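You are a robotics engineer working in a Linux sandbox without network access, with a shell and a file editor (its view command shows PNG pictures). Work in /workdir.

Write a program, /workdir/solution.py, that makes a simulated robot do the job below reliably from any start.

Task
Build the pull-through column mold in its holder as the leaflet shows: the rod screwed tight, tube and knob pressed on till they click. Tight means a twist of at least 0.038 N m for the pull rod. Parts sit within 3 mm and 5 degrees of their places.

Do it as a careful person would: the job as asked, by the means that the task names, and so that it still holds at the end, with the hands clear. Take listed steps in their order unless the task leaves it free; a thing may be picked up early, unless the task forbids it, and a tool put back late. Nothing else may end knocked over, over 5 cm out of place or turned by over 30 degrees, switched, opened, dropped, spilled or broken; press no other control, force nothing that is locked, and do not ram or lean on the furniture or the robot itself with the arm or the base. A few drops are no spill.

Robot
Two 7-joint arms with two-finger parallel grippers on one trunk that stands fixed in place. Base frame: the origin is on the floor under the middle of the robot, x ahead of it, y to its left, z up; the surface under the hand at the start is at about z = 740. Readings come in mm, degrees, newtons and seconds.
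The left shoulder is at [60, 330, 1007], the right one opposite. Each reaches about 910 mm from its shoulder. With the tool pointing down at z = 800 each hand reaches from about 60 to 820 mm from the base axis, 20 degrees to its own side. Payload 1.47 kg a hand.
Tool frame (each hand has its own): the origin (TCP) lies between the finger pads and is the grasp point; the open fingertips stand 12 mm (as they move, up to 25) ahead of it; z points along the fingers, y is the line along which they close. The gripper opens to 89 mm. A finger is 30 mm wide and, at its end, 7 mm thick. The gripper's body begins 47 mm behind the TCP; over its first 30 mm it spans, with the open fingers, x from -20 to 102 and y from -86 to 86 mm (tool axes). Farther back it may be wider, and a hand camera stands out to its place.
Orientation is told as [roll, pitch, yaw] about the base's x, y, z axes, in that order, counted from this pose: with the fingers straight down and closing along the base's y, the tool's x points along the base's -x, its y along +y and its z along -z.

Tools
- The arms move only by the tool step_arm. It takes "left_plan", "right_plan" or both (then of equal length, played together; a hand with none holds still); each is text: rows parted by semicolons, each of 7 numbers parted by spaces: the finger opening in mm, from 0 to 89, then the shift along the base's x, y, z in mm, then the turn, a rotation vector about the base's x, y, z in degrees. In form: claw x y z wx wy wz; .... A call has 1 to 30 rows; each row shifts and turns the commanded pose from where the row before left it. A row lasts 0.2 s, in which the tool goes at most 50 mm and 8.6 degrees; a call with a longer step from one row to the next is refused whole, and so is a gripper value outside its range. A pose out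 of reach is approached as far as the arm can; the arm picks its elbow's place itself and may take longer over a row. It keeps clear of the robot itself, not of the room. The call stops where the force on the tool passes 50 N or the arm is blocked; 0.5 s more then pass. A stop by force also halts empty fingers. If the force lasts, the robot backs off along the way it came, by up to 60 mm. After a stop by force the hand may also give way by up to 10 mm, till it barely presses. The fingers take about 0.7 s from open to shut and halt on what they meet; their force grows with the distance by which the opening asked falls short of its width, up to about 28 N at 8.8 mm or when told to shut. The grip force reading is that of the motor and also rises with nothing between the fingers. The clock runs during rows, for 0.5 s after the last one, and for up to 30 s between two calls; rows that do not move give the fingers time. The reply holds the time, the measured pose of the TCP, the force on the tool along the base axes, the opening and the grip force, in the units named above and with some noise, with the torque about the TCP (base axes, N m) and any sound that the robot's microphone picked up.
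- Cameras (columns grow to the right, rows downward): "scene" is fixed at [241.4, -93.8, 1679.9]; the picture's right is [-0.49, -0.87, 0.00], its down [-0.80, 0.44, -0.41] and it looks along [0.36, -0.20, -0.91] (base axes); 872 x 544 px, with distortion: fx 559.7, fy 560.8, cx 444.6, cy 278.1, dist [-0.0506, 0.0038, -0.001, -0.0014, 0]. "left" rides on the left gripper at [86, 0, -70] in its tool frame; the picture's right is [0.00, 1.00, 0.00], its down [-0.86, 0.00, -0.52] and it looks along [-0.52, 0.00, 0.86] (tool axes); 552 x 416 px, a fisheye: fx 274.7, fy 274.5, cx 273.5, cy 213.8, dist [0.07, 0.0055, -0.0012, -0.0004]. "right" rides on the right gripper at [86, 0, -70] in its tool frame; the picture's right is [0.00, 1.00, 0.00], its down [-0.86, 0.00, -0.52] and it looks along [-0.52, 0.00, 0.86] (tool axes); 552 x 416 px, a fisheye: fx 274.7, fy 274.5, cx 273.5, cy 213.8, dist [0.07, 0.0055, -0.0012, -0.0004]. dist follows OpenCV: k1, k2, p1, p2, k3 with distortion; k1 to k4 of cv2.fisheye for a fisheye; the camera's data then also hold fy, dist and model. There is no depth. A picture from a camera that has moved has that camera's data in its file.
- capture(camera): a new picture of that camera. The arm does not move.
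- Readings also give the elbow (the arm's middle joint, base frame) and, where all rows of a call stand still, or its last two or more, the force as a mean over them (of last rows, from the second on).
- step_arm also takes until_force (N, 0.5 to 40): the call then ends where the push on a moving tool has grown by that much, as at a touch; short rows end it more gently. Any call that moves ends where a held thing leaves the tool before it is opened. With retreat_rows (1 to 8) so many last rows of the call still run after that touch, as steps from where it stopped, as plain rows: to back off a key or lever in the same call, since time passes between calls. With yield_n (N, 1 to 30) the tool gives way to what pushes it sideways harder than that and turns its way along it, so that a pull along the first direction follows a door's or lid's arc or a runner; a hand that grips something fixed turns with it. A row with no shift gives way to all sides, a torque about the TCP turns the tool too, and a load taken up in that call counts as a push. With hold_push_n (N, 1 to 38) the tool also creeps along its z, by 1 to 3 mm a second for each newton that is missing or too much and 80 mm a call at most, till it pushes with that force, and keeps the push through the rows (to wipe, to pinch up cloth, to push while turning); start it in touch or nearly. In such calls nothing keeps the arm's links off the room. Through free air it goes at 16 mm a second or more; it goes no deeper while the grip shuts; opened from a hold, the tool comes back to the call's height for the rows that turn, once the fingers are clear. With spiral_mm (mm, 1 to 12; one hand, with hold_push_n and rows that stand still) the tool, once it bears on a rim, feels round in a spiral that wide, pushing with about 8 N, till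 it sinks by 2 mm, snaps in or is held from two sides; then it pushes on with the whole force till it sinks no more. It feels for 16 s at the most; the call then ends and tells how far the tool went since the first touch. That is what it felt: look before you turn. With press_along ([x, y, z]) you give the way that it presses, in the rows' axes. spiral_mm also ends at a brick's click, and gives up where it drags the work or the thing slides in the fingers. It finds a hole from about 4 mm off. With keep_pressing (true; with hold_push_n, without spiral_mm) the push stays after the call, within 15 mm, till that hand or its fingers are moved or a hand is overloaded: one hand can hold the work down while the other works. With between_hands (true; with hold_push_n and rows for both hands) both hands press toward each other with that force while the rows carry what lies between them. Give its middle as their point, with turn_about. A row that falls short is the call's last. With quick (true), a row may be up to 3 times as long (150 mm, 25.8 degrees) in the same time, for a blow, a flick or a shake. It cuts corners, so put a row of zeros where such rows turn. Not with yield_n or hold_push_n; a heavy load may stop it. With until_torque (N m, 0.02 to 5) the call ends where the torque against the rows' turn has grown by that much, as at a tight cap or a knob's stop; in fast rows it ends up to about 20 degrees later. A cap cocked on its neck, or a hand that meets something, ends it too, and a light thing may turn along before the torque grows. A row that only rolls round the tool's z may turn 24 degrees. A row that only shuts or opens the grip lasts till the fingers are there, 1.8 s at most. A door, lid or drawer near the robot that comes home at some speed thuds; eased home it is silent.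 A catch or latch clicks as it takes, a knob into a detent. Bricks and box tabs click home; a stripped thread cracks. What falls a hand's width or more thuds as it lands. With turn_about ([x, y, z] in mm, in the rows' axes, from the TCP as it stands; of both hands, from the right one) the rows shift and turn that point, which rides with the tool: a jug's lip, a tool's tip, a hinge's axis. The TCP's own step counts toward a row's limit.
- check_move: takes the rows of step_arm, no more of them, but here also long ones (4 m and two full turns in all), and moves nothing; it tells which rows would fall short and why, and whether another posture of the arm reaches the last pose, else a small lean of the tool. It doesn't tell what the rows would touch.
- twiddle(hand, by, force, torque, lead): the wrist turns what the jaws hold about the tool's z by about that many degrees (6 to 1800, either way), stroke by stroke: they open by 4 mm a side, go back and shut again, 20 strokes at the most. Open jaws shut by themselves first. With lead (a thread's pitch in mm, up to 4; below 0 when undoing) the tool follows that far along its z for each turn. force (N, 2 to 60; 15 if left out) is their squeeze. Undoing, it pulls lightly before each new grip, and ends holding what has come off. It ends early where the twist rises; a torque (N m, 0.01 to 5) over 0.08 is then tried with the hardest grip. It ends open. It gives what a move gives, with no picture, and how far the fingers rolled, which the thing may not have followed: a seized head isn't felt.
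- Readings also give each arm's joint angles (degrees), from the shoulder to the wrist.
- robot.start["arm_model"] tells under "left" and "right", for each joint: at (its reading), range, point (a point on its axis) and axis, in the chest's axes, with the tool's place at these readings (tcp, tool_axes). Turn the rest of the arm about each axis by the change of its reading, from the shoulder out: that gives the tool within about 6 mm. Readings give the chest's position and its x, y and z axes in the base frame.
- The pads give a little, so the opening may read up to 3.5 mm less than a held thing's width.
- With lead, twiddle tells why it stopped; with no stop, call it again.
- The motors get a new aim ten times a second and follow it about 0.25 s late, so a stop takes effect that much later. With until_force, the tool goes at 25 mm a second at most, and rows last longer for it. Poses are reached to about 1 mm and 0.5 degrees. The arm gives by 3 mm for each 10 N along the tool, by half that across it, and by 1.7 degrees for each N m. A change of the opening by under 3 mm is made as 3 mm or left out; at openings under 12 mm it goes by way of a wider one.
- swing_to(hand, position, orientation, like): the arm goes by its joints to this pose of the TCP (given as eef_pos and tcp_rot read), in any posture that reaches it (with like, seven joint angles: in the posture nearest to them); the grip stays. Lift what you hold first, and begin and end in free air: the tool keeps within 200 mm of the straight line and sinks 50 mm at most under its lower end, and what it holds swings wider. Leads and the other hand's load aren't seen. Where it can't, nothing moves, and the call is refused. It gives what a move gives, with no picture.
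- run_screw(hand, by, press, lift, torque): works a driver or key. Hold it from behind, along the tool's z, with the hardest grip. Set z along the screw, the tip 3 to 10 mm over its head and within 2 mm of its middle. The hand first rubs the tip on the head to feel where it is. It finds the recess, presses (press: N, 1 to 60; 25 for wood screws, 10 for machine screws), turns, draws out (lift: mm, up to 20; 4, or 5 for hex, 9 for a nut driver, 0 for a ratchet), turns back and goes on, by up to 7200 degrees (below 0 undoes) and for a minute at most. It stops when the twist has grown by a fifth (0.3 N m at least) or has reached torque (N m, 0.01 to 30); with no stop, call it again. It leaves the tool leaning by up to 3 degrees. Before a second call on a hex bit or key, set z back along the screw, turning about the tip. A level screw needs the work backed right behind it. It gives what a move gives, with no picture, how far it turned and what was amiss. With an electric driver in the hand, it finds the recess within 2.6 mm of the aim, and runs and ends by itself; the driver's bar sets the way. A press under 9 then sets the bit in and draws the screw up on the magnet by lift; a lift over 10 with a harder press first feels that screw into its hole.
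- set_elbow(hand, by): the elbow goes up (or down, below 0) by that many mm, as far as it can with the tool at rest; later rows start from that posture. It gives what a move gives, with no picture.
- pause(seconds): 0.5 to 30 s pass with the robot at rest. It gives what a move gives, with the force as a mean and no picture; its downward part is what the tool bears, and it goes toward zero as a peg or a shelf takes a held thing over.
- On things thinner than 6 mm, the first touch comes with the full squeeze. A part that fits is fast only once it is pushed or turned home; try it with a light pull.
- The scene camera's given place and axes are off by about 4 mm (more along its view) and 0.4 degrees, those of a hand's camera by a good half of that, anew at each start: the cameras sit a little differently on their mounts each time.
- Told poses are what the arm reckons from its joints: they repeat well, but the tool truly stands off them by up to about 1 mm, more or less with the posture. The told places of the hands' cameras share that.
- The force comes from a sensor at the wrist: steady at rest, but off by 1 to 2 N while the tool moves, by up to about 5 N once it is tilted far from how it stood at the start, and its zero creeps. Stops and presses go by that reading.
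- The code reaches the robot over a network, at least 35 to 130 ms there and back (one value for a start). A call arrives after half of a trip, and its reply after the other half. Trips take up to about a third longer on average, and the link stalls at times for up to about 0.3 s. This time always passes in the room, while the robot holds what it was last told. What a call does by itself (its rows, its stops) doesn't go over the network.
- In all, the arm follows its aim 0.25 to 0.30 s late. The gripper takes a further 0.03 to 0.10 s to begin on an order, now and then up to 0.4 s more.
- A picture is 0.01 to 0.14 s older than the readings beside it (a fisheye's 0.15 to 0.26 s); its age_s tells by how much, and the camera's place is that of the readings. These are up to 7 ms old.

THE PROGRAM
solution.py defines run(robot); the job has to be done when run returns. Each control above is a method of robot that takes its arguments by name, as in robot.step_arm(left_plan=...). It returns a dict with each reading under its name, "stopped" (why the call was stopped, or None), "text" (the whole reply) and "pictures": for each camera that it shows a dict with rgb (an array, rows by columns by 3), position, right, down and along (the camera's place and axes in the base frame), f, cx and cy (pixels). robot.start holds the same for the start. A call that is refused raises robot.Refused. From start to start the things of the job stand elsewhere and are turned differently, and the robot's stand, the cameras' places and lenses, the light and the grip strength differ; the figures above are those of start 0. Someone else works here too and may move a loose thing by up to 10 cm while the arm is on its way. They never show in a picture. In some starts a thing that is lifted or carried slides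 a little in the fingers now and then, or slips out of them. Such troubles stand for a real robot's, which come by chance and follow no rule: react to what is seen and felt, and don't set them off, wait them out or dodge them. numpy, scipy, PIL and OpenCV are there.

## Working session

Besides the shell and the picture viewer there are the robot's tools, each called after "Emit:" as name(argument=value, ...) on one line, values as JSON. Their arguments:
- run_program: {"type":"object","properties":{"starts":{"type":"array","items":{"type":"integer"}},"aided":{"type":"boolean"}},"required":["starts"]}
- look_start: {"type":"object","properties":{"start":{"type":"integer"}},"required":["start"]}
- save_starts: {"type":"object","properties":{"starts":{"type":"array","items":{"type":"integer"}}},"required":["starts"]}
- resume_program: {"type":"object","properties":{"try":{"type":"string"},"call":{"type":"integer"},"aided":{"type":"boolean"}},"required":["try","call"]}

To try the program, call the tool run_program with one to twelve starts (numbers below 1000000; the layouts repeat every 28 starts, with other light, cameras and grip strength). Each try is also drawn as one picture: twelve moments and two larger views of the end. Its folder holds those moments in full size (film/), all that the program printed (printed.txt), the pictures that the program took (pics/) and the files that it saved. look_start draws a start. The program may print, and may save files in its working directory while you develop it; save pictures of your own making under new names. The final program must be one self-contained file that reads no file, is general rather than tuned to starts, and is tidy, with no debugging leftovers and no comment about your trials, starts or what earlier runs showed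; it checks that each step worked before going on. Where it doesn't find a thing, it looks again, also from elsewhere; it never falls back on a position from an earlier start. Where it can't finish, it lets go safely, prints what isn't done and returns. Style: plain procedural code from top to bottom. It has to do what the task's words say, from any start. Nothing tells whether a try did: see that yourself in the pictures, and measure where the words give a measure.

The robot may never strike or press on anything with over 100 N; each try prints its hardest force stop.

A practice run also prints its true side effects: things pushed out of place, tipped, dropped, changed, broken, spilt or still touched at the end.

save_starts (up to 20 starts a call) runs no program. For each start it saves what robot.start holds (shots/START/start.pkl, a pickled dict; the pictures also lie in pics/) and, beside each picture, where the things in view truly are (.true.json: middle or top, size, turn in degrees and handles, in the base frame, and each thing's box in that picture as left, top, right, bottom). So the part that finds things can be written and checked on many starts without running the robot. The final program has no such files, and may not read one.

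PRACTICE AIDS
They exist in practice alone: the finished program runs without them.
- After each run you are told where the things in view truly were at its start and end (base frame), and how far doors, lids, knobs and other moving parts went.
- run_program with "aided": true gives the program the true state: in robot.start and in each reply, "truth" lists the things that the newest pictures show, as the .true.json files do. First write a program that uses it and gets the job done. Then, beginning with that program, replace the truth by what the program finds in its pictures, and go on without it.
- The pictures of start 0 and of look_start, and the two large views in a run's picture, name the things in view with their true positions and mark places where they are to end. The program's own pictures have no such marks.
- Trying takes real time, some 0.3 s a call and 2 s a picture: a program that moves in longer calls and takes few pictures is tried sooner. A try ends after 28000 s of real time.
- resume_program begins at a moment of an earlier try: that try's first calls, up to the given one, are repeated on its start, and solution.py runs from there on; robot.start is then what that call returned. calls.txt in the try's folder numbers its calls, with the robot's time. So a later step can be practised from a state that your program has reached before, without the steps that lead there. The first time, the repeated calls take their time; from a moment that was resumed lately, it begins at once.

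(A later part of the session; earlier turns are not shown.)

```bash
cd /workdir; cat v.py
```

```text
"""Builds the pull-through column mold in its holder, with the right hand and its camera.

Every part is found by fitting a model of it to pictures, taken with a grip that
is checked against everything else on the table, measured again in the fingers,
felt into its seat and then looked at.  Lengths are in mm and angles in degrees.
A pose is a 4 x 4 matrix; a part's own frame lies in the middle of its underside.
"""
import collections
import itertools
import types

import cv2
import numpy as np
from numpy.linalg import inv, norm
from scipy import ndimage
from scipy.spatial.transform import Rotation

ORDER = ["cup", "screen", "rod", "tube", "lid", "cone", "knob"]

# The outline of each thing, ring by ring: (height, radius) or (height, half x, half y).
RINGS = {
    "holder": [(0, 0, 0), (0, 44, 49), (20, 44, 49), (20, 29.7, 29.7), (10, 29.7, 29.7), (10, 0, 0)],
    "block": [(0, 0, 0), (0, 50, 24), (30, 50, 24), (30, 0, 0)],
    "cup": [(0, 0, 0), (0, 28.7, 28.7), (25, 28.7, 28.7), (25, 25.5, 25.5), (9, 25.5, 25.5),
            (9, 21.3, 21.3), (5, 21.3, 21.3), (5, 0, 0)],
    "screen": [(0, 0, 0), (0, 21.1, 21.1), (3.8, 21.1, 21.1), (3.8, 7.5), (20, 7.5), (20, 2.9), (10, 2.9), (10, 0)],
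    "rod": [(0, 0), (0, 2.5), (10, 2.5), (10, 4), (145, 4), (145, 2.5), (155, 2.5), (155, 0)],
    "tube": [(0, 22.7, 22.7), (0, 25, 25), (100, 25, 25), (100, 22.7, 22.7), (0, 22.7, 22.7), (0, 25, 25)],
    "lid": [(6, 8.5), (6, 19, 19), (0, 19, 19), (0, 21.3, 21.3), (6, 21.3, 21.3), (6, 24.8, 24.8),
            (16, 24.8, 24.8), (16, 8.5), (6, 8.5), (6, 19, 19)],
    "cone": [(0, 4.5), (0, 7.5), (14, 7.5), (14, 11.7), (17.5, 11.7), (34, 25.7), (44, 25.7), (44, 24),
             (35, 24), (16, 4.5), (0, 4.5), (0, 7.5)],
    "knob": [(0, 0), (0, 11.6), (19, 11.6), (22, 9.3), (22, 0)],
    "finger": [(0, 0, 0), (0, 14.5, 20), (2, 14.5, 20), (2, 15.5, 21), (7, 15.5, 21), (7, 0, 0)],
}
COLOUR = {"holder": "brown", "block": "pale", "cup": "teal", "screen": "orange", "rod": "pale",
          "tube": "pale", "lid": "teal", "cone": "pale", "knob": "black"}
# The tilts at which a thing can rest on the table, the likeliest first.
RESTS = {"holder": [0], "block": [0], "cup": [0, 90, 180], "screen": [0, 128], "rod": [90], "tube": [90, 0],
         "lid": [0, 90, 180], "cone": [0, 62, 180], "knob": [0, 90]}
ROUND = ("rod", "cone", "knob")

DOWN = np.diag([-1.0, 1, -1, 1])
UP = np.array([0.0, 0, 1])

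# What the program knows at the moment.
now = types.SimpleNamespace()


class Mishap(Exception):
    """A step that did not go as planned."""


# ---------------------------------------------------------------- geometry

def frame(shift=(0, 0, 0), turn=(0, 0, 0)):
    """The pose with this origin and this rotation vector."""
    pose = np.eye(4)
    pose[:3, :3] = cv2.Rodrigues(np.radians(np.array(turn, float)))[0]
    pose[:3, 3] = shift
    return pose


def turn_of(pose):
    return Rotation.from_matrix(pose[:3, :3]).as_rotvec(degrees=True)


def tilt_of(pose):
    return np.degrees(np.arccos(np.clip(pose[2, 2], -1, 1)))


def apply(pose, points):
    return np.asarray(points, float) @ pose[:3, :3].T + pose[:3, 3]


def unit(vectors):
    return vectors / np.maximum(norm(vectors, axis=-1, keepdims=True), 1e-9)


def loft(rings):
    """A model from its rings: pieces of edge with the faces on both sides, triangles and surface points."""
    angle = np.radians(np.arange(0, 360, 7.5))
    circle = np.c_[np.cos(angle), np.sin(angle)]
    square = circle / np.abs(circle).max(1, keepdims=True)
    corner = np.array([np.c_[circle * ring[1] if len(ring) == 2 else square * ring[1:], np.full(48, ring[0])]
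                       for ring in rings])
    beside = np.roll(corner, -1, 1)
    normal = unit(np.cross(beside[1:] - corner[:-1], corner[1:] - beside[:-1]))
    edges = [((corner[k] + beside[k]) / 2, beside[k] - corner[k], normal[k - 1], normal[k])
             for k in range(1, len(rings) - 1)]
    surface = list(corner)
    for k, rise in enumerate(np.diff(corner, axis=0)):
        count = int(norm(rise, axis=1).min() / 3) + 1
        for share in (np.arange(count) + 0.5) / count:
            surface.append(corner[k] + share * rise)
            if abs(rise[0, 2]) > 2:
                edges.append((surface[-1], rise / count, normal[k], np.roll(normal[k], 1, 0)))
    surface = np.concatenate([ring + share * (np.roll(ring, -1, 0) - ring) for share in (0, 0.33, 0.67) for ring in surface])
    surface = surface[np.unique(np.round(surface / 3), axis=0, return_index=True)[1]]
    few = corner[:, 6::12] if all(len(ring) == 3 for ring in rings) else corner
    next_few = np.roll(few, -1, 1)
    triangles = np.concatenate([np.stack([few[:-1], next_few[:-1], next_few[1:]], 2),
                                np.stack([few[:-1], next_few[1:], few[1:]], 2)]).reshape(-1, 3, 3)
    point, along, face_a, face_b = (np.concatenate(column) for column in zip(*edges))
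    corners = few.reshape(-1, 3)
    return dict(point=point, along=along, face_a=face_a, face_b=face_b, triangles=triangles, surface=surface,
                corners=corners, middle=(corners.max(0) + corners.min(0)) / 2, half=np.ptp(corners, axis=0) / 2)


MODEL = {name: loft(rings) for name, rings in RINGS.items()}


def middle_of(name, pose):
    return apply(pose, MODEL[name]["middle"])


def resting(name, tilt, yaw, place):
    """The pose of a thing that rests on the table with its middle over a place."""
    pose = frame(turn=(0, 0, yaw)) @ frame(turn=(0, tilt, 0))
    lowest = apply(pose, MODEL[name]["corners"])[:, 2].min()
    return frame([*(place[:2] - middle_of(name, pose)[:2]), now.table - lowest]) @ pose


def fingertip(opening):
    """How far the fingertips stand ahead of the TCP."""
    return np.sqrt(55 ** 2 - (opening / 2 - 9) ** 2) - 30


def hand_boxes(opening):
    """The hand as boxes in the tool's frame, each as its lowest and its highest corner."""
    gap, tip = opening / 2, fingertip(opening)
    finger = [(15.5, gap, gap + 7, tip - 42, tip), (8, gap, gap + 13, tip - 42, tip - 10),
              (14, gap - 4, gap + 26, -50, tip - 36), (14, 0, gap + 41, -90, -42)]
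    boxes = [[(-x, y0, z0), (x, y1, z1)] for x, y0, y1, z0, z1 in finger]
    boxes += [[(-x, -y1, z0), (x, -y0, z1)] for x, y0, y1, z0, z1 in finger]
    boxes += [[(-24, -52, -85), (24, 52, -47)], [(-38, -52, -160), (38, 52, -85)], [(-53, -17, -118), (0, 17, -83)],
              [(72, -16, -101), (109, 16, -65)], [(30, -16, -132), (90, 16, -90)], [(-45, -45, -300), (45, 45, -160)]]
    return np.array(boxes, float)


def box_corners(boxes):
    return np.stack([boxes[:, pick, [0, 1, 2]] for pick in itertools.product((0, 1), repeat=3)], 1)


# ---------------------------------------------------------------- pictures

def project(view, points):
    """Where points in the camera's frame lie in its picture."""
    off_axis = np.hypot(points[..., 0], points[..., 1])
    angle = np.arctan2(off_axis, points[..., 2])
    bent = angle * np.polyval([*view["dist"][3::-1], 1], angle ** 2) / np.maximum(off_axis, 1e-9)
    return points[..., :2] * bent[..., None] * (view["f"], view["fy"]) + (view["cx"], view["cy"])


def to_camera(view):
    return inv(view["tool"] @ now.mount)


def pixels(view, points):
    return project(view, apply(to_camera(view), points))


def value_at(image, places):
    """An image's values at these pixels, and those of its border for pixels outside of it."""
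    places = np.clip(places + 0.5, 0, (image.shape[1] - 1, image.shape[0] - 1)).astype(int)
    return image[places[..., 1], places[..., 0]]


def outline(places):
    return cv2.convexHull(places.astype(np.float32))[:, 0]


def silhouette(view, name, pose):
    return outline(pixels(view, apply(pose, MODEL[name]["corners"]))).round().astype(int)


def ramp(values, low, high):
    return np.clip((values - low) / (high - low), 0, 1)


def develop(view, margin=5):
    """Balance a picture on the table's wood, sort its pixels by colour and mark those the hand leaves free."""
    view["image"] = cv2.GaussianBlur(view["rgb"] * np.float32((110, 90, 60) / now.wood), (0, 0), 0.7)
    red, green, blue = np.log((cv2.GaussianBlur(view["image"], (0, 0), 0.7) + 1) / np.float32((111, 91, 61))).transpose(2, 0, 1)
    tape = ramp(blue - green, 0.45, 0.55) * ramp(green - red, 0.25, 0.35)
    teal = ramp(green - red, 0.35, 0.55) * (1 - tape)
    orange = ramp(red - blue, 0.22, 0.42) * ramp(red - green, 0.05, 0.15)
    brown = ramp(red + 0.7 * blue - 1.7 * green, 0.03, 0.12) * ramp(green, -0.2, -0.5) * (1 - orange)
    plain = (1 - teal) * (1 - orange) * (1 - brown)
    dark = ramp(green - 0.7 * (blue - red), -0.65, -0.9)
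    pale = ramp(blue - red, 0.14, 0.3)
    view.update(teal=teal, orange=orange, brown=brown, black=(1 - teal) * (1 - 0.4 * np.maximum(brown, orange)) * ramp(green - 0.7 * (blue - red), -0.5, -0.85),
                pale=plain * pale * (1 - tape) * ramp(green, -0.9, -0.6),
                table=np.maximum(plain * (1 - pale) * (1 - dark), cv2.dilate(tape, np.ones((5, 5)))))
    hand = np.ones(red.shape, np.uint8)
    cv2.circle(hand, (int(view["cx"]), int(view["cy"])), 325, 0, -1)
    for corners in box_corners(hand_boxes(view["opening"])[:8]):
        cv2.fillConvexPoly(hand, outline(project(view, apply(inv(now.mount), corners))).astype(int), 1)
    hand[int(project(view, apply(inv(now.mount), (17, 0, -47)))[1]):] = 1
    view["free"] = np.float32(1 - cv2.dilate(hand, np.ones((2 * margin + 1,) * 2, np.uint8)))
    view["free"][[0, -1]] = view["free"][:, [0, -1]] = 0


def finger_poses(opening):
    """The poses of both fingers' models in the tool's frame."""
    return [frame((0, side * opening / 2, fingertip(opening) - 21), (-90 * side, 0, 0)) for side in (-1, 1)]


def hidden(points, triangles):
    """Which points lie behind one of the triangles, all in the camera's frame."""
    side_a, side_b, back = triangles[:, 1] - triangles[:, 0], triangles[:, 2] - triangles[:, 0], -triangles[:, 0]
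    normal = np.cross(side_a, side_b)
    facing = -points @ normal.T
    facing[np.abs(facing) < 1e-9] = 1e-9
    a = points @ np.cross(side_b, back).T / facing
    b = points @ np.cross(back, side_a).T / facing
    share = (back * normal).sum(1) / facing
    return ((a >= 0) & (b >= 0) & (a + b <= 1) & (share > 0) & (share < 1 - 0.6 / norm(points, axis=1)[:, None])).any(1)


def edges_in_view(view, name, pose, others):
    """The pieces of a model's outline and creases that a picture should show; the pose is in the camera's frame."""
    model = MODEL[name]
    sight = unit(inv(pose)[:3, 3] - model["point"])
    a, b = (sight * model["face_a"]).sum(1), (sight * model["face_b"]).sum(1)
    crease = (model["face_a"] * model["face_b"]).sum(1) < 0.85
    shown = ((a > 0) != (b > 0)) | (crease & (np.minimum(a, b) > 0.12))
    points = apply(pose, model["point"])
    if name == "finger":
        shown &= (apply(now.mount, points)[:, 2] > fingertip(view["opening"]) - 22) & (model["point"][:, 2] != 2)
    else:
        shown &= value_at(view["free"], project(view, points)) > 0
    shown = np.flatnonzero(shown)
    for other, where in [(name, pose)] + [(other, to_camera(view) @ where) for other, where in others.items()]:
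        off = norm(np.cross(unit(points[shown]), middle_of(other, where)), axis=1)
        near = off < norm(MODEL[other]["half"])
        shown = np.setdiff1d(shown, shown[near][hidden(points[shown[near]], apply(where, MODEL[other]["triangles"]))])
    return model["point"][shown], model["along"][shown]


def match_edges(view, points, alongs, reach):
    """For each piece of edge: the picture's nearest edge, the way across it, its clearness and the piece's length."""
    start, end = project(view, points - alongs / 2), project(view, points + alongs / 2)
    place, along = project(view, points), unit(end - start)
    across = along[:, ::-1] * (-1, 1)
    steps = np.arange(-reach - 1, reach + 1.1, 0.5)
    profile = 0
    for aside in (-1.5, 0, 1.5):
        line = np.float32((place + aside * along)[:, None] + steps[:, None] * across[:, None])
        profile = profile + cv2.remap(view["image"], line, None, cv2.INTER_CUBIC, borderMode=cv2.BORDER_REPLICATE) / 3
    slope = norm(profile[:, 2:] - profile[:, :-2], axis=2)
    peak = (slope[:, 1:-1] >= slope[:, 2:]) & (slope[:, 1:-1] > slope[:, :-2])
    worth = peak * np.sqrt(slope[:, 1:-1]) * np.exp(-(steps[2:-2] / reach) ** 2)
    best = worth.argmax(1)
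    before, top, after = (slope[np.arange(len(best)), best + k] for k in range(3))
    offset = steps[best + 2] + np.clip(0.25 * (before - after) / np.minimum(before - 2 * top + after, -1e-6), -1, 1)
    return (place + offset[:, None] * across, across, ramp(top, 1.5, 8) * (worth.max(1) > 0),
            np.minimum(norm(end - start, axis=1), 6))


def align(items, poses_for, leeway, reaches):
    """Vary some numbers, from zero and within about their leeway, till models lie on the pictures' edges.

    An item is a picture, a model's name and the things that may hide it; poses_for gives each item's pose in
    the camera's frame.  Returns the numbers and, for each item, the lengths of edge that fit and that do not.
    """
    numbers = np.zeros(len(leeway))
    stiffness = np.diag(np.array(leeway, float) ** -2)
    lengths = np.zeros((len(items), 2))
    for reach in reaches:
        poses = poses_for(numbers)
        if reach in (reaches[0], 2):
            edges = {k: edges_in_view(view, name, poses[k], others) for k, (view, name, others) in enumerate(items)}
            edges = {k: edge for k, edge in edges.items() if len(edge[0])}
        if not edges:
            return numbers, lengths
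        found, across, clear, length = map(np.concatenate, zip(*(
            match_edges(items[k][0], apply(poses[k], point), along @ poses[k][:3, :3].T, reach)
            for k, (point, along) in edges.items())))

        def misses(trial):
            moved = poses_for(trial)
            places = np.concatenate([project(items[k][0], apply(moved[k], edge[0])) for k, edge in edges.items()])
            return ((places - found) * across).sum(1)

        miss = misses(numbers)
        gradient = np.array([misses(numbers + step) - miss for step in 0.01 * np.eye(len(numbers))]).T / 0.01
        for _ in range(4):
            weight = clear * length / 3 / (1 + (4 * miss / reach) ** 2)
            change = -np.linalg.solve(gradient.T * weight @ gradient + stiffness,
                                      gradient.T @ (weight * miss) + stiffness @ numbers)
            numbers, miss = numbers + change, miss + gradient @ change
    owner = np.concatenate([np.full(len(edge[0]), k) for k, edge in edges.items()])
    good = clear * (np.abs(miss) < 0.9)
    np.add.at(lengths, owner, np.c_[good, 1 - good] * length[:, None])
    return numbers, lengths


def fit(name, pose, views, leeway, axes=np.eye(4), others=None, reaches=(6, 4, 2, 1.5, 1.5)):
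    """Fit a thing's pose to pictures, with leeway along and about some axes through its middle.

    Returns the pose, the share of its edges that fit, and their length less half of those that do not,
    counted in lengths of its outline.
    """
    pivot = axes.copy()
    pivot[:3, 3] = middle_of(name, pose)
    cameras = [to_camera(view) for view in views]
    others = {other: where for other, where in (now.poses if others is None else others).items() if other != name}

    def moved(numbers):
        return pivot @ frame(numbers[:3], numbers[3:]) @ inv(pivot) @ pose

    numbers, lengths = align([(view, name, others) for view in views],
                             lambda numbers: np.array(cameras) @ moved(numbers), leeway, reaches)
    pose = moved(numbers)
    good, bad = lengths.sum(0)
    rim = sum(cv2.arcLength(outline(pixels(view, apply(pose, MODEL[name]["corners"]))), True)
              for view, length in zip(views, lengths) if length.any())
    return pose, good / (good + bad + 1), (good - bad / 2) / (rim + 1)


def overlap(name, pose, views, shifts, on_table=False):
    """For each shift of a thing: how far the pictures show its colour inside its outline and not around it."""
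    model = MODEL[name]
    coloured = 30 if name == "block" else 0  # the block's sides mirror the table
    surface, corners = (points[points[:, 2] >= coloured] for points in (model["surface"], model["corners"]))
    surface, corners = apply(pose, surface[::len(surface) // 70 + 1]), apply(pose, corners)
    middle = middle_of(name, pose)
    sums = np.zeros((4, len(shifts)))
    for view in views:
        inside, rim = pixels(view, surface), outline(pixels(view, corners))
        run = np.r_[0, np.cumsum(norm(np.roll(rim, -1, 0) - rim, axis=1))]
        rim = np.array([np.interp(np.arange(32) / 32 * run[-1], run, [*axis, axis[0]]) for axis in rim.T]).T
        outward = unit(np.roll(rim, -1, 0) - np.roll(rim, 1, 0))[:, ::-1] * (1, -1)
        moves = (pixels(view, middle + shifts) - pixels(view, middle))[:, None]
        for row, places in ((0, inside + unit(rim.mean(0) - inside) + moves), (2, rim + 2.5 * outward + moves)):
            free, value = value_at(view["free"], places), value_at(view[COLOUR[name]], places)
            if row and on_table:
                value = 0.7 * value + 0.3 * (1 - value_at(view["table"], places))
            sums[row:row + 2] += (free * value).mean(1), free.mean(1)
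    return sums[0] / (sums[1] + 0.1) - (sums[2] + 0.05) / (sums[3] + 0.1)


def best_overlap(name, poses, views, shifts, on_table=False):
    """The best of some poses, each with each of some shifts, and its score."""
    scores = np.array([overlap(name, pose, views, shifts, on_table) for pose in poses]) - 0.001 * norm(shifts, axis=1)
    pose, shift = np.unravel_index(scores.argmax(), scores.shape)
    return frame(shifts[shift]) @ poses[pose], scores.max()


def grid(*axes):
    return np.stack(np.meshgrid(*axes, indexing="ij"), -1).reshape(-1, len(axes)).astype(float)


def turned(name, pose, turn):
    """A thing's pose after a turn about its middle."""
    middle = middle_of(name, pose)
    return frame(middle, turn) @ frame(-middle) @ pose


# ---------------------------------------------------------------- finding things on the table

FLOOR_X, FLOOR_Y = np.arange(160, 1100, 4), np.arange(-900, 300, 4)
FLOOR_SHAPE = (len(FLOOR_X), len(FLOOR_Y))


def mosaic(views, colour, height):
    """How much of a colour the pictures show over each cell of the table, on average, at a height."""
    cells = grid(FLOOR_X, FLOOR_Y, [height])
    total = count = 0
    for view in views:
        places = pixels(view, cells)
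        free = value_at(view["free"], places)
        total, count = total + free * value_at(view[colour], places), count + free
    return (total / (count + 0.3)).reshape(FLOOR_SHAPE)


def without_others(view, name):
    """A picture in which the other known parts no longer count for this thing's colour."""
    colour = view[COLOUR[name]].copy()
    for other, pose in now.poses.items():
        if other not in (name, "holder", "rod"):
            cv2.fillConvexPoly(colour, silhouette(view, other, pose), 0.2)
    return {**view, COLOUR[name]: colour}


def search(name, views, floor):
    """The pose in which the pictures show a thing on the table, or None, and how sure that is."""
    model = MODEL[name]
    views = [without_others(view, name) for view in views]
    seen = floor * mosaic(views, COLOUR[name], now.table + min(2 * model["half"][2], 35) - 5)
    size = model["half"][1] / 4
    blobs = ndimage.gaussian_filter(seen, size / 2) - ndimage.gaussian_filter(seen, size * 1.6)
    peaks = np.argwhere((blobs == ndimage.maximum_filter(blobs, int(1.5 * size) + 1)) & (blobs > 0.1))
    span = model["half"].max() * np.linspace(-0.48, 0.48, 9)
    guesses = []
    for i, j in sorted(peaks, key=lambda peak: -blobs[tuple(peak)])[:10]:
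        place = np.array([FLOOR_X[i], FLOOR_Y[j], now.table])
        near = [view for view in views if value_at(view["free"], pixels(view, place))]
        on_holder = name in ORDER and norm(place - now.poses["holder"][:3, 3]) < 60
        for tilt in RESTS[name]:
            period = 360 if tilt % 180 else 1 if name in ROUND else 90 if name in ORDER else 180
            poses = [resting(name, tilt, yaw, place) for yaw in range(0, period, 15)]
            shifts = grid(span, span, (0, 10, 20) if on_holder else [0])
            guesses.append((*best_overlap(name, poses, near, shifts, True), near, tilt))
    results = [(None, 0)]
    for pose, score, near, tilt in sorted(guesses, key=lambda guess: -guess[1])[:6]:
        if score > 0.2:
            poses = [turned(name, pose, (0, 0, yaw)) for yaw in (0, -4, 4, -8, 8)]
            pose, score = best_overlap(name, poses, near, grid(span / 3, span / 3, [0]), True)
            pose = fit(name, pose, near, (10, 10, 1, 0.5, 0.5, 10), reaches=(7, 5, 3, 2))[0]
            pose, _, evidence = fit(name, pose, near, (3, 3, 2, 1, 1, 3), reaches=(2, 1.5, 1.5))
            results.append((pose, score + evidence / 2 + 0.1 * (tilt == RESTS[name][0])))
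    return max(results, key=lambda result: result[1])


def rod_in_block(views):
    """The rod's pose if it stands in one of the block's holes, or None, and how sure that is."""
    if "block" not in now.poses:
        return None, 0
    holes = [frame((*apply(now.poses["block"], (x, 0, 0))[:2], now.table + 4)) for x in (-31.5, 31.5)]
    fits = [fit("rod", hole, views, (1, 1, 1, 0.5, 0.5, 0.01), reaches=(3, 2, 1.5)) for hole in holes]
    pose, share, _ = max(fits, key=lambda result: result[1])
    return pose, 2 * share


def table_cells(views):
    """The cells of the table's top up to its near and its right edge, and those of them free of large things."""
    wood = ndimage.gaussian_filter(mosaic(views, "table", now.table), 2) > 0.5
    near = np.argmax(wood.mean(1) > 0.55)
    side = np.argmax(wood[near:near + 90].mean(0) > 0.55)
    table = np.zeros(FLOOR_SHAPE, bool)
    table[near + 3:, side + 3:] = True
    patches, _ = ndimage.label(table & ~ndimage.grey_opening(~wood & table, 30))
    return table, patches == np.bincount(patches[patches > 0]).argmax()


def map_clutter(views, table):
    """Points on whatever else stands on the table: all that no picture shows to be open air or a known thing."""
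    levels = np.arange(3, 290, 6)
    cells = grid(FLOOR_X, FLOOR_Y, [now.table])
    height = np.where(ndimage.binary_erosion(table, iterations=3), levels[-1], 0).ravel()
    ranges = []
    for view in views:
        reach = np.float32(view["table"] > 0.5) * 1e4
        for name, pose in now.poses.items():
            patch = np.zeros(reach.shape, np.uint8)
            cv2.fillConvexPoly(patch, silhouette(view, name, pose), 1)
            far = norm(apply(to_camera(view) @ pose, MODEL[name]["corners"]), axis=1).max()
            reach = np.maximum(reach, cv2.dilate(patch, np.ones((5, 5))) * (far + 10))
        ranges.append(reach * view["free"])
    for level in levels[:-1]:
        for view, reach in zip(views, ranges):
            solid = np.flatnonzero(height > level)
            points = apply(to_camera(view), cells[solid] + (0, 0, level))
            height[solid[norm(points, axis=1) < value_at(reach, project(view, points))]] = level
    height = ndimage.grey_closing(ndimage.grey_opening(height.reshape(FLOOR_SHAPE), 3), 5)
    lean = 3 * FLOOR_X[:, None]  # the leaflets lean away, which no picture from the front can show
    height = np.minimum(height, np.minimum.accumulate(np.maximum(height, 12) - lean) + lean)
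    now.open_floor = table & (height < 5)
    solid = height[:, :, None] > levels
    solid[:, :, 1:] |= solid[:, :, :-1]
    i, j, k = np.nonzero(solid & ~ndimage.binary_erosion(solid, border_value=1))
    now.clutter = np.c_[FLOOR_X[i], FLOOR_Y[j], now.table + levels[k]]


def wood_colour(views):
    """The usual colour of the table in some pictures."""
    colours = []
    for view in views:
        places = pixels(view, grid(range(400, 750, 12), range(-650, -50, 12), [now.table]))
        colours.append(value_at(view["rgb"], places[((places > 10) & (places < (540, 235))).all(1)]))
    return np.median(np.concatenate(colours), 0)


def calibrate(views):
    """Fit the camera's place on the hand, and the holder's on the table, to pictures of the holder and the fingers."""
    mount, holder = now.mount, now.poses["holder"]
    items = [(view, "holder", {}) for view in views] + [(view, "finger", {}) for view in views for _ in (0, 1)]

    def corrected(numbers):
        return mount @ frame(numbers[:3], numbers[3:6]), frame(numbers[6:9]) @ holder @ frame(turn=(0, 0, numbers[9]))

    def poses_for(numbers):
        camera, pose = corrected(numbers)
        return ([inv(view["tool"] @ camera) @ pose for view in views]
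                + [inv(camera) @ finger for view in views for finger in finger_poses(view["opening"])])

    numbers, lengths = align(items, poses_for, (4, 4, 4, 1, 1, 1, 10, 10, 10, 5), (12, 8, 5, 3, 2, 1.5, 1.5))
    now.mount, now.poses["holder"] = corrected(numbers)
    trace("calibrate", now.mount[:3, 3], numbers[3:6], now.poses["holder"][:3, 3], turn_of(now.poses["holder"])[2], lengths[:, 0] / (lengths.sum(1) + 1))
    return lengths[:, 0].sum() / (lengths.sum() + 1)
```

```bash
cd /workdir; cat p.py dev.py
```

```text
# ---------------------------------------------------------------- planning

SHOULDER = np.array([60.0, -330, 1007])
WIDE = 89
STAND_OFF = 65

# The ways to grip each part: its width there, the opening that holds it and the one that is then read (cup and
# cone are soft), and some spots, the best first: a height on its axis, and how far the fingers reach beyond that.
Grip = collections.namedtuple("Grip", "width asked held spots")
GRIPS = {
    "cup": [Grip(57.4, 48, 50, [(19, 7), (19, 4), (19, 1), (9, 5)])],
    "screen": [Grip(15, 0, 14.6, [(15, 5), (15, 2)]), Grip(42.2, 0, 42.2, [(2, 4)])],
    "rod": [Grip(8, 0, 8, [(135, 18), (125, 8), (125, 2)])],
    "tube": [Grip(50, 0, 50, [(72, 15), (72, 8), (88, 8), (55, 12)])],
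    "lid": [Grip(50, 0, 50.3, [(11, 4), (11, 2), (11, 0)])],
    "cone": [Grip(51.4, 47, 50, [(39, 8), (39, 4), (30, 5), (30, 0)])],
    "knob": [Grip(23.7, 0, 23.7, [(12, 6), (12, 2)])],
}
# The tilts at which a part is let go on the table, so that it comes to rest no worse than it lay.
PARKED = {"cup": [0, 90], "screen": [0, 45], "rod": [], "tube": [90], "lid": [0, 90], "cone": [0, 62, 90], "knob": [0, 90]}

# The rims that each part passes on its way in, from the top down: the thing that bears the rim, the rim's
# height on that thing, and how far the part then still sinks.
RIMS = {"cup": [("holder", 20, 10)], "screen": [("cup", 9, 4)], "rod": [("screen", 20, 4)],
        "tube": [("cup", 25, 15)], "lid": [("tube", 100, 6)], "cone": [("rod", 145, 55), ("lid", 16, 14)],
        "knob": [("rod", 155, 9)]}
# How far a part sinks beyond that when it is screwed or pressed home.
HOME = {"rod": 6, "tube": 1, "knob": 1}


def hand_pose(place, yaw=180, tilt=(0, 0)):
    return frame(place, (*tilt, 0)) @ frame(turn=(0, 0, yaw)) @ DOWN


def raised(pose, height):
    return frame(height * UP) @ pose


def backed(tool, distance=STAND_OFF):
    return tool @ frame(-distance * UP)


def yaw_of(pose):
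    return np.degrees(np.arctan2(pose[1, 0] - pose[0, 1], pose[0, 0] + pose[1, 1]))


def bearing(tool):
    return np.degrees(np.arctan2(*(tool[:3, 3] - SHOULDER)[1::-1]))


def numbers_of(tool):
    """A tool pose as its place, its yaw within the wrist's range and its tilt."""
    tilt = unit(np.cross(tool[:3, 2], UP)) * tilt_of(tool @ DOWN)
    return np.r_[tool[:3, 3], (yaw_of(tool @ DOWN) - bearing(tool)) % 360 + bearing(tool), tilt[:2]]


def path_through(tools, step, turn=7):
    """Tool poses that lead from the first of some through the others, in even steps."""
    path = [tools[0]]
    for start, end in itertools.pairwise(map(numbers_of, tools)):
        count = int(max(norm((end - start)[:3]) / step, norm((end - start)[3:]) / turn)) + 1
        path += [hand_pose(row[:3], row[3], row[4:]) for row in np.linspace(start, end, count + 1)[1:]]
    return path


def strain(tool):
    """How near a tool pose lies to a limit of the right arm: under 1 if it is safely within reach."""
    ahead = tool[:3, 2]
    forearm = flange = backed(tool, 246.6)[:3, 3] - SHOULDER
    for _ in range(3):
        outward = unit(forearm - forearm @ ahead * ahead)
        wrist = flange - 76.3 * outward
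        line, length = unit(wrist), norm(wrist)
        droop = np.arccos(min((length ** 2 + 351.1 ** 2 - 297.7 ** 2) / (2 * length * 351.1), 1)) + np.radians(12.75)
        forearm = np.cos(droop) * line - np.sin(droop) * unit(UP - line[2] * line)
    bend, roll = np.degrees(np.arccos(np.clip((forearm @ ahead, outward @ tool[:3, 0]), -1, 1)))
    twist = abs(numbers_of(tool)[3] - bearing(tool) - 180)
    return max((length - 520) / 120, (48 - bend) / 30, roll / 160, twist / 140, (350 - norm(wrist[:2])) / 150,
               (260 - wrist[0]) / 150, tilt_of(tool @ DOWN) / 70)


def surfaces(names):
    return np.concatenate([np.zeros((0, 3))] + [apply(now.poses[name], MODEL[name]["surface"]) for name in names])


def obstacles(*ignored):
    return np.r_[now.clutter, surfaces(name for name in now.poses if name not in ignored)]


def clearance(boxes, pose, points):
    """The least distance, up to 20 mm, from boxes in a pose's frame to some points."""
    points = apply(inv(pose), points)
    points = points[((points > boxes.min((0, 1)) - 20) & (points < boxes.max((0, 1)) + 20)).all(1)]
    return norm(np.maximum(np.maximum(boxes[:, :1] - points, points - boxes[:, 1:]), 0), axis=2).min(initial=20)


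def headroom(boxes, pose):
    return apply(pose, box_corners(boxes))[..., 2].min() - now.table


def seat_pose(name, rim=-1):
    """Where a part comes to lie, upright under one of the rims that it passes."""
    base, height, depth = RIMS[name][rim]
    return frame(apply(now.poses[base], height * UP) - depth * UP, (0, 0, yaw_of(now.poses[base])))


def top_of_column():
    return max(apply(now.poses[name], MODEL[name]["corners"])[:, 2].max() for name in ["holder", *now.built])


def best_hand(name, grip, hold, poses, lift, loose, fixed):
    """The best way to apply a grip to a part in one of some poses: its cost, the tool's pose and the opening.

    The hold is the tool's pose in the part's frame, up to the part's symmetry.  The hand keeps well away from
    loose points, may come close to fixed ones, and can lift the part that far.
    """
    width, _, held, _ = grip
    options = []
    for pose, turn in itertools.product(poses, range(0, 360, 15 if name in ROUND else 90)):
        tool = pose @ frame(turn=(0, 0, turn)) @ hold
        if tool[2, 2] < -0.3 and headroom(hand_boxes(held), tool) > 1.5 and strain(tool) < 1:
            worst = max(strain(tool), strain(backed(tool)), strain(raised(tool, lift)))
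            if worst < 1:
                options.append((worst ** 4 + abs(numbers_of(tool)[3] - 180) / 600, tool, pose))
    best = (np.inf, None, None)
    for cost, tool, pose in sorted(options, key=lambda option: option[0]):
        if cost + 0.37 >= best[0]:
            break
        own = np.r_[fixed, apply(pose, MODEL[name]["surface"])]
        if clearance(hand_boxes(held), tool, fixed) < 1.2:
            continue
        for play in (14, 7):
            swept = hand_boxes(width + play) - [STAND_OFF * UP, 0 * UP]
            if clearance(swept, tool, own) > 1.2:
                room = min(clearance(np.r_[swept, hand_boxes(held), hand_boxes(WIDE) - STAND_OFF * UP], tool, loose), 15)
                total = cost + 4 / max(room, 0.01) + 1.5 / play
                if room > 1.5 and total < best[0]:
                    best = (total, tool, width + play)
    return best


def holds_for(name):
    """All ways to hold a part, as cost, grip and the tool's pose in the part's frame; the last take it with a corner of the pads."""
    holds = []
    for kind, grip in enumerate(GRIPS[name]):
        spots = [(height, depth, 0) for height, depth in grip.spots]
        spots += [(grip.spots[0][0], depth, side * (15.5 - depth)) for depth in (5, 2.5, 1.5) for side in (-1, 1)]
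        for (rank, (height, depth, aside)), pitch in itertools.product(enumerate(spots), range(-165, 181, 15)):
            hold = frame(height * UP, (0, pitch, 0)) @ DOWN @ frame((aside, 0, depth - fingertip(grip.held)))
            holds.append((3 * kind + 0.25 * rank + abs(aside) / 5 + (pitch / 50) ** 2 + abs(pitch) / 60, grip, hold))
    return sorted(holds, key=lambda option: option[0])


def plan_move(name, goals, lift, ignored=()):
    """The best way to take a part to one of some poses, or None."""
    pose, fixed = now.poses[name], ["holder", *now.built]
    starts = [pose, turned(name, pose, 180 * pose[:3, 0])] if name == "tube" else [pose]
    loose, fixed = obstacles(name, *fixed, *ignored), surfaces(fixed)
    best, plan = np.inf, None
    for cost, grip, hold in holds_for(name):
        if cost + 0.75 < best:
            take_cost, take, opening = best_hand(name, grip, hold, starts, 45, loose, fixed)
            if cost + take_cost + 0.37 < best:
                put_cost, put, release = best_hand(name, grip, hold, goals, lift, loose, fixed)
                if cost + take_cost + put_cost < best:
                    best = cost + take_cost + put_cost
                    plan = types.SimpleNamespace(name=name, grip=grip, hold=hold, take=take, opening=opening, put=put, release=release)
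    trace("plan", name, best, plan and (numbers_of(plan.take), plan.opening, numbers_of(plan.put), plan.release, plan.hold[:3, 3]))
    return plan


def parking_place():
    """The most open place on the table that the hand reaches with ease."""
    floor = now.open_floor.copy()
    taken = surfaces(now.poses)
    floor[np.clip(np.searchsorted(FLOOR_X, taken[:, 0]), 0, len(FLOOR_X) - 1),
          np.clip(np.searchsorted(FLOOR_Y, taken[:, 1]), 0, len(FLOOR_Y) - 1)] = False
    cells = grid(FLOOR_X, FLOOR_Y)
    room = np.minimum(4 * ndimage.distance_transform_edt(floor).ravel(), 110)
    return cells[np.argmax(room - np.abs(norm(cells - SHOULDER[:2], axis=1) - 500) / 3 - np.abs(cells[:, 1] - SHOULDER[1]) / 10)]


def next_move(name):
    """The move that brings a part to its seat, or else one that turns it over or clears the way."""
    seat = seat_pose(name)
    lift = top_of_column() + 25 - seat[2, 3]
    plan = plan_move(name, [seat], lift)
    if plan:
        return plan, True
    blocking = [other for other in ORDER if other in now.poses and other not in (name, "rod", *now.built)
                and plan_move(name, [seat], lift, [other])]
    spot = parking_place()
    for part in (*blocking, name):
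        for tilt in (*PARKED[part], tilt_of(now.poses[part])):
            plan = plan_move(part, [resting(part, tilt, yaw, spot) for yaw in range(0, 360 if tilt else 1, 45)], 45)
            if plan:
                return plan, False
    raise Mishap(f"no grip reaches the {name}")


def route(goal):
    """Two tool poses by way of which the hand and its load get to a goal, as directly as leaves room."""
    points = obstacles(now.load)

    def room(tool):
        shapes = [(hand_boxes(now.opening), tool)]
        if now.load:
            model = MODEL[now.load]
            shapes.append((np.array([[model["middle"] - model["half"], model["middle"] + model["half"]]]), tool @ now.held))
        return min(min(clearance(boxes, pose, points), headroom(boxes, pose)) for boxes, pose in shapes)

    wanted = min(15, room(now.aim), room(goal)) - 1
    options = []
    for rise, pull in sorted(itertools.product((0, 30, 70, 120, 180, 250), (0, 50, 110)), key=sum):
        height = max(now.aim[2, 3], goal[2, 3], min(max(now.aim[2, 3], goal[2, 3]) + rise, 1080))
        vias = [frame((*pull * unit((SHOULDER - tool[:3, 3])[:2]), height - tool[2, 3])) @ tool for tool in (now.aim, goal)]
        path = path_through([now.aim, *vias, goal], 25)[1:]
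        options.append((min(min(room(tool), wanted + 200 * (1.05 - strain(tool))) for tool in path), vias))
        if options[-1][0] >= wanted:
            break
    trace("route", rise, pull, wanted, options[-1][0])
    return max(options, key=lambda option: option[0])[1]


import pickle, time, traceback
np.set_printoptions(precision=2, suppress=True, linewidth=250)
def fmt(a):
    if isinstance(a, (float, np.floating)): return '%.2f' % a
    if isinstance(a, np.ndarray): return '[' + ' '.join('%.2f' % x for x in a.ravel()) + ']'
    if isinstance(a, (list, tuple)): return '(' + ' '.join(map(fmt, a)) + ')'
    return str(a)
def trace(*a):
    line = '%d ' % getattr(getattr(now, 'robot', None), 'n', 0) + ' '.join(map(fmt, a))
    with open('log.txt', 'a') as f: f.write(line + '\n')
class Rec:
    def __init__(s, robot, n=0):
        s.r = robot; s.start = robot.start; s.Refused = robot.Refused; s.n = n
        s.f = open('rec.pkl', 'wb'); pickle.dump(('start', {'n': n}, dict(robot.start)), s.f)
    def __getattr__(s, k):
        def call(**kw):
            r = getattr(s.r, k)(**kw); s.n += 1
            pickle.dump((k, kw, dict(r)), s.f); s.f.flush()
            if r.get('stopped') and 'changed by' not in r['stopped']: trace('STOP', r['stopped'][:150])
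            if r.get('heard'): trace('HEARD', r['heard'])
            return r
        return call
def state():
    return {k: tuple(v) if k == 'grip' else v for k, v in now.__dict__.items() if k != 'robot'}
def snapped(fn):
    def call(*a, **kw):
        with open('snaps.pkl', 'ab') as f: pickle.dump((now.robot.n, fn.__name__, [x for x in a if isinstance(x, str)], state()), f)
        return fn(*a, **kw)
    return call
for _k in ('bring', 'screw_tight', 'press_home', 'take_stock', 'feel_in', 'inspect', 'locate', 'recover', 'next_move'):
    globals()[_k] = snapped(globals()[_k])
_run = run
def run(robot):
    try: _run(Rec(robot))
    except Exception: print(traceback.format_exc()[-900:]); trace('CRASH')
```

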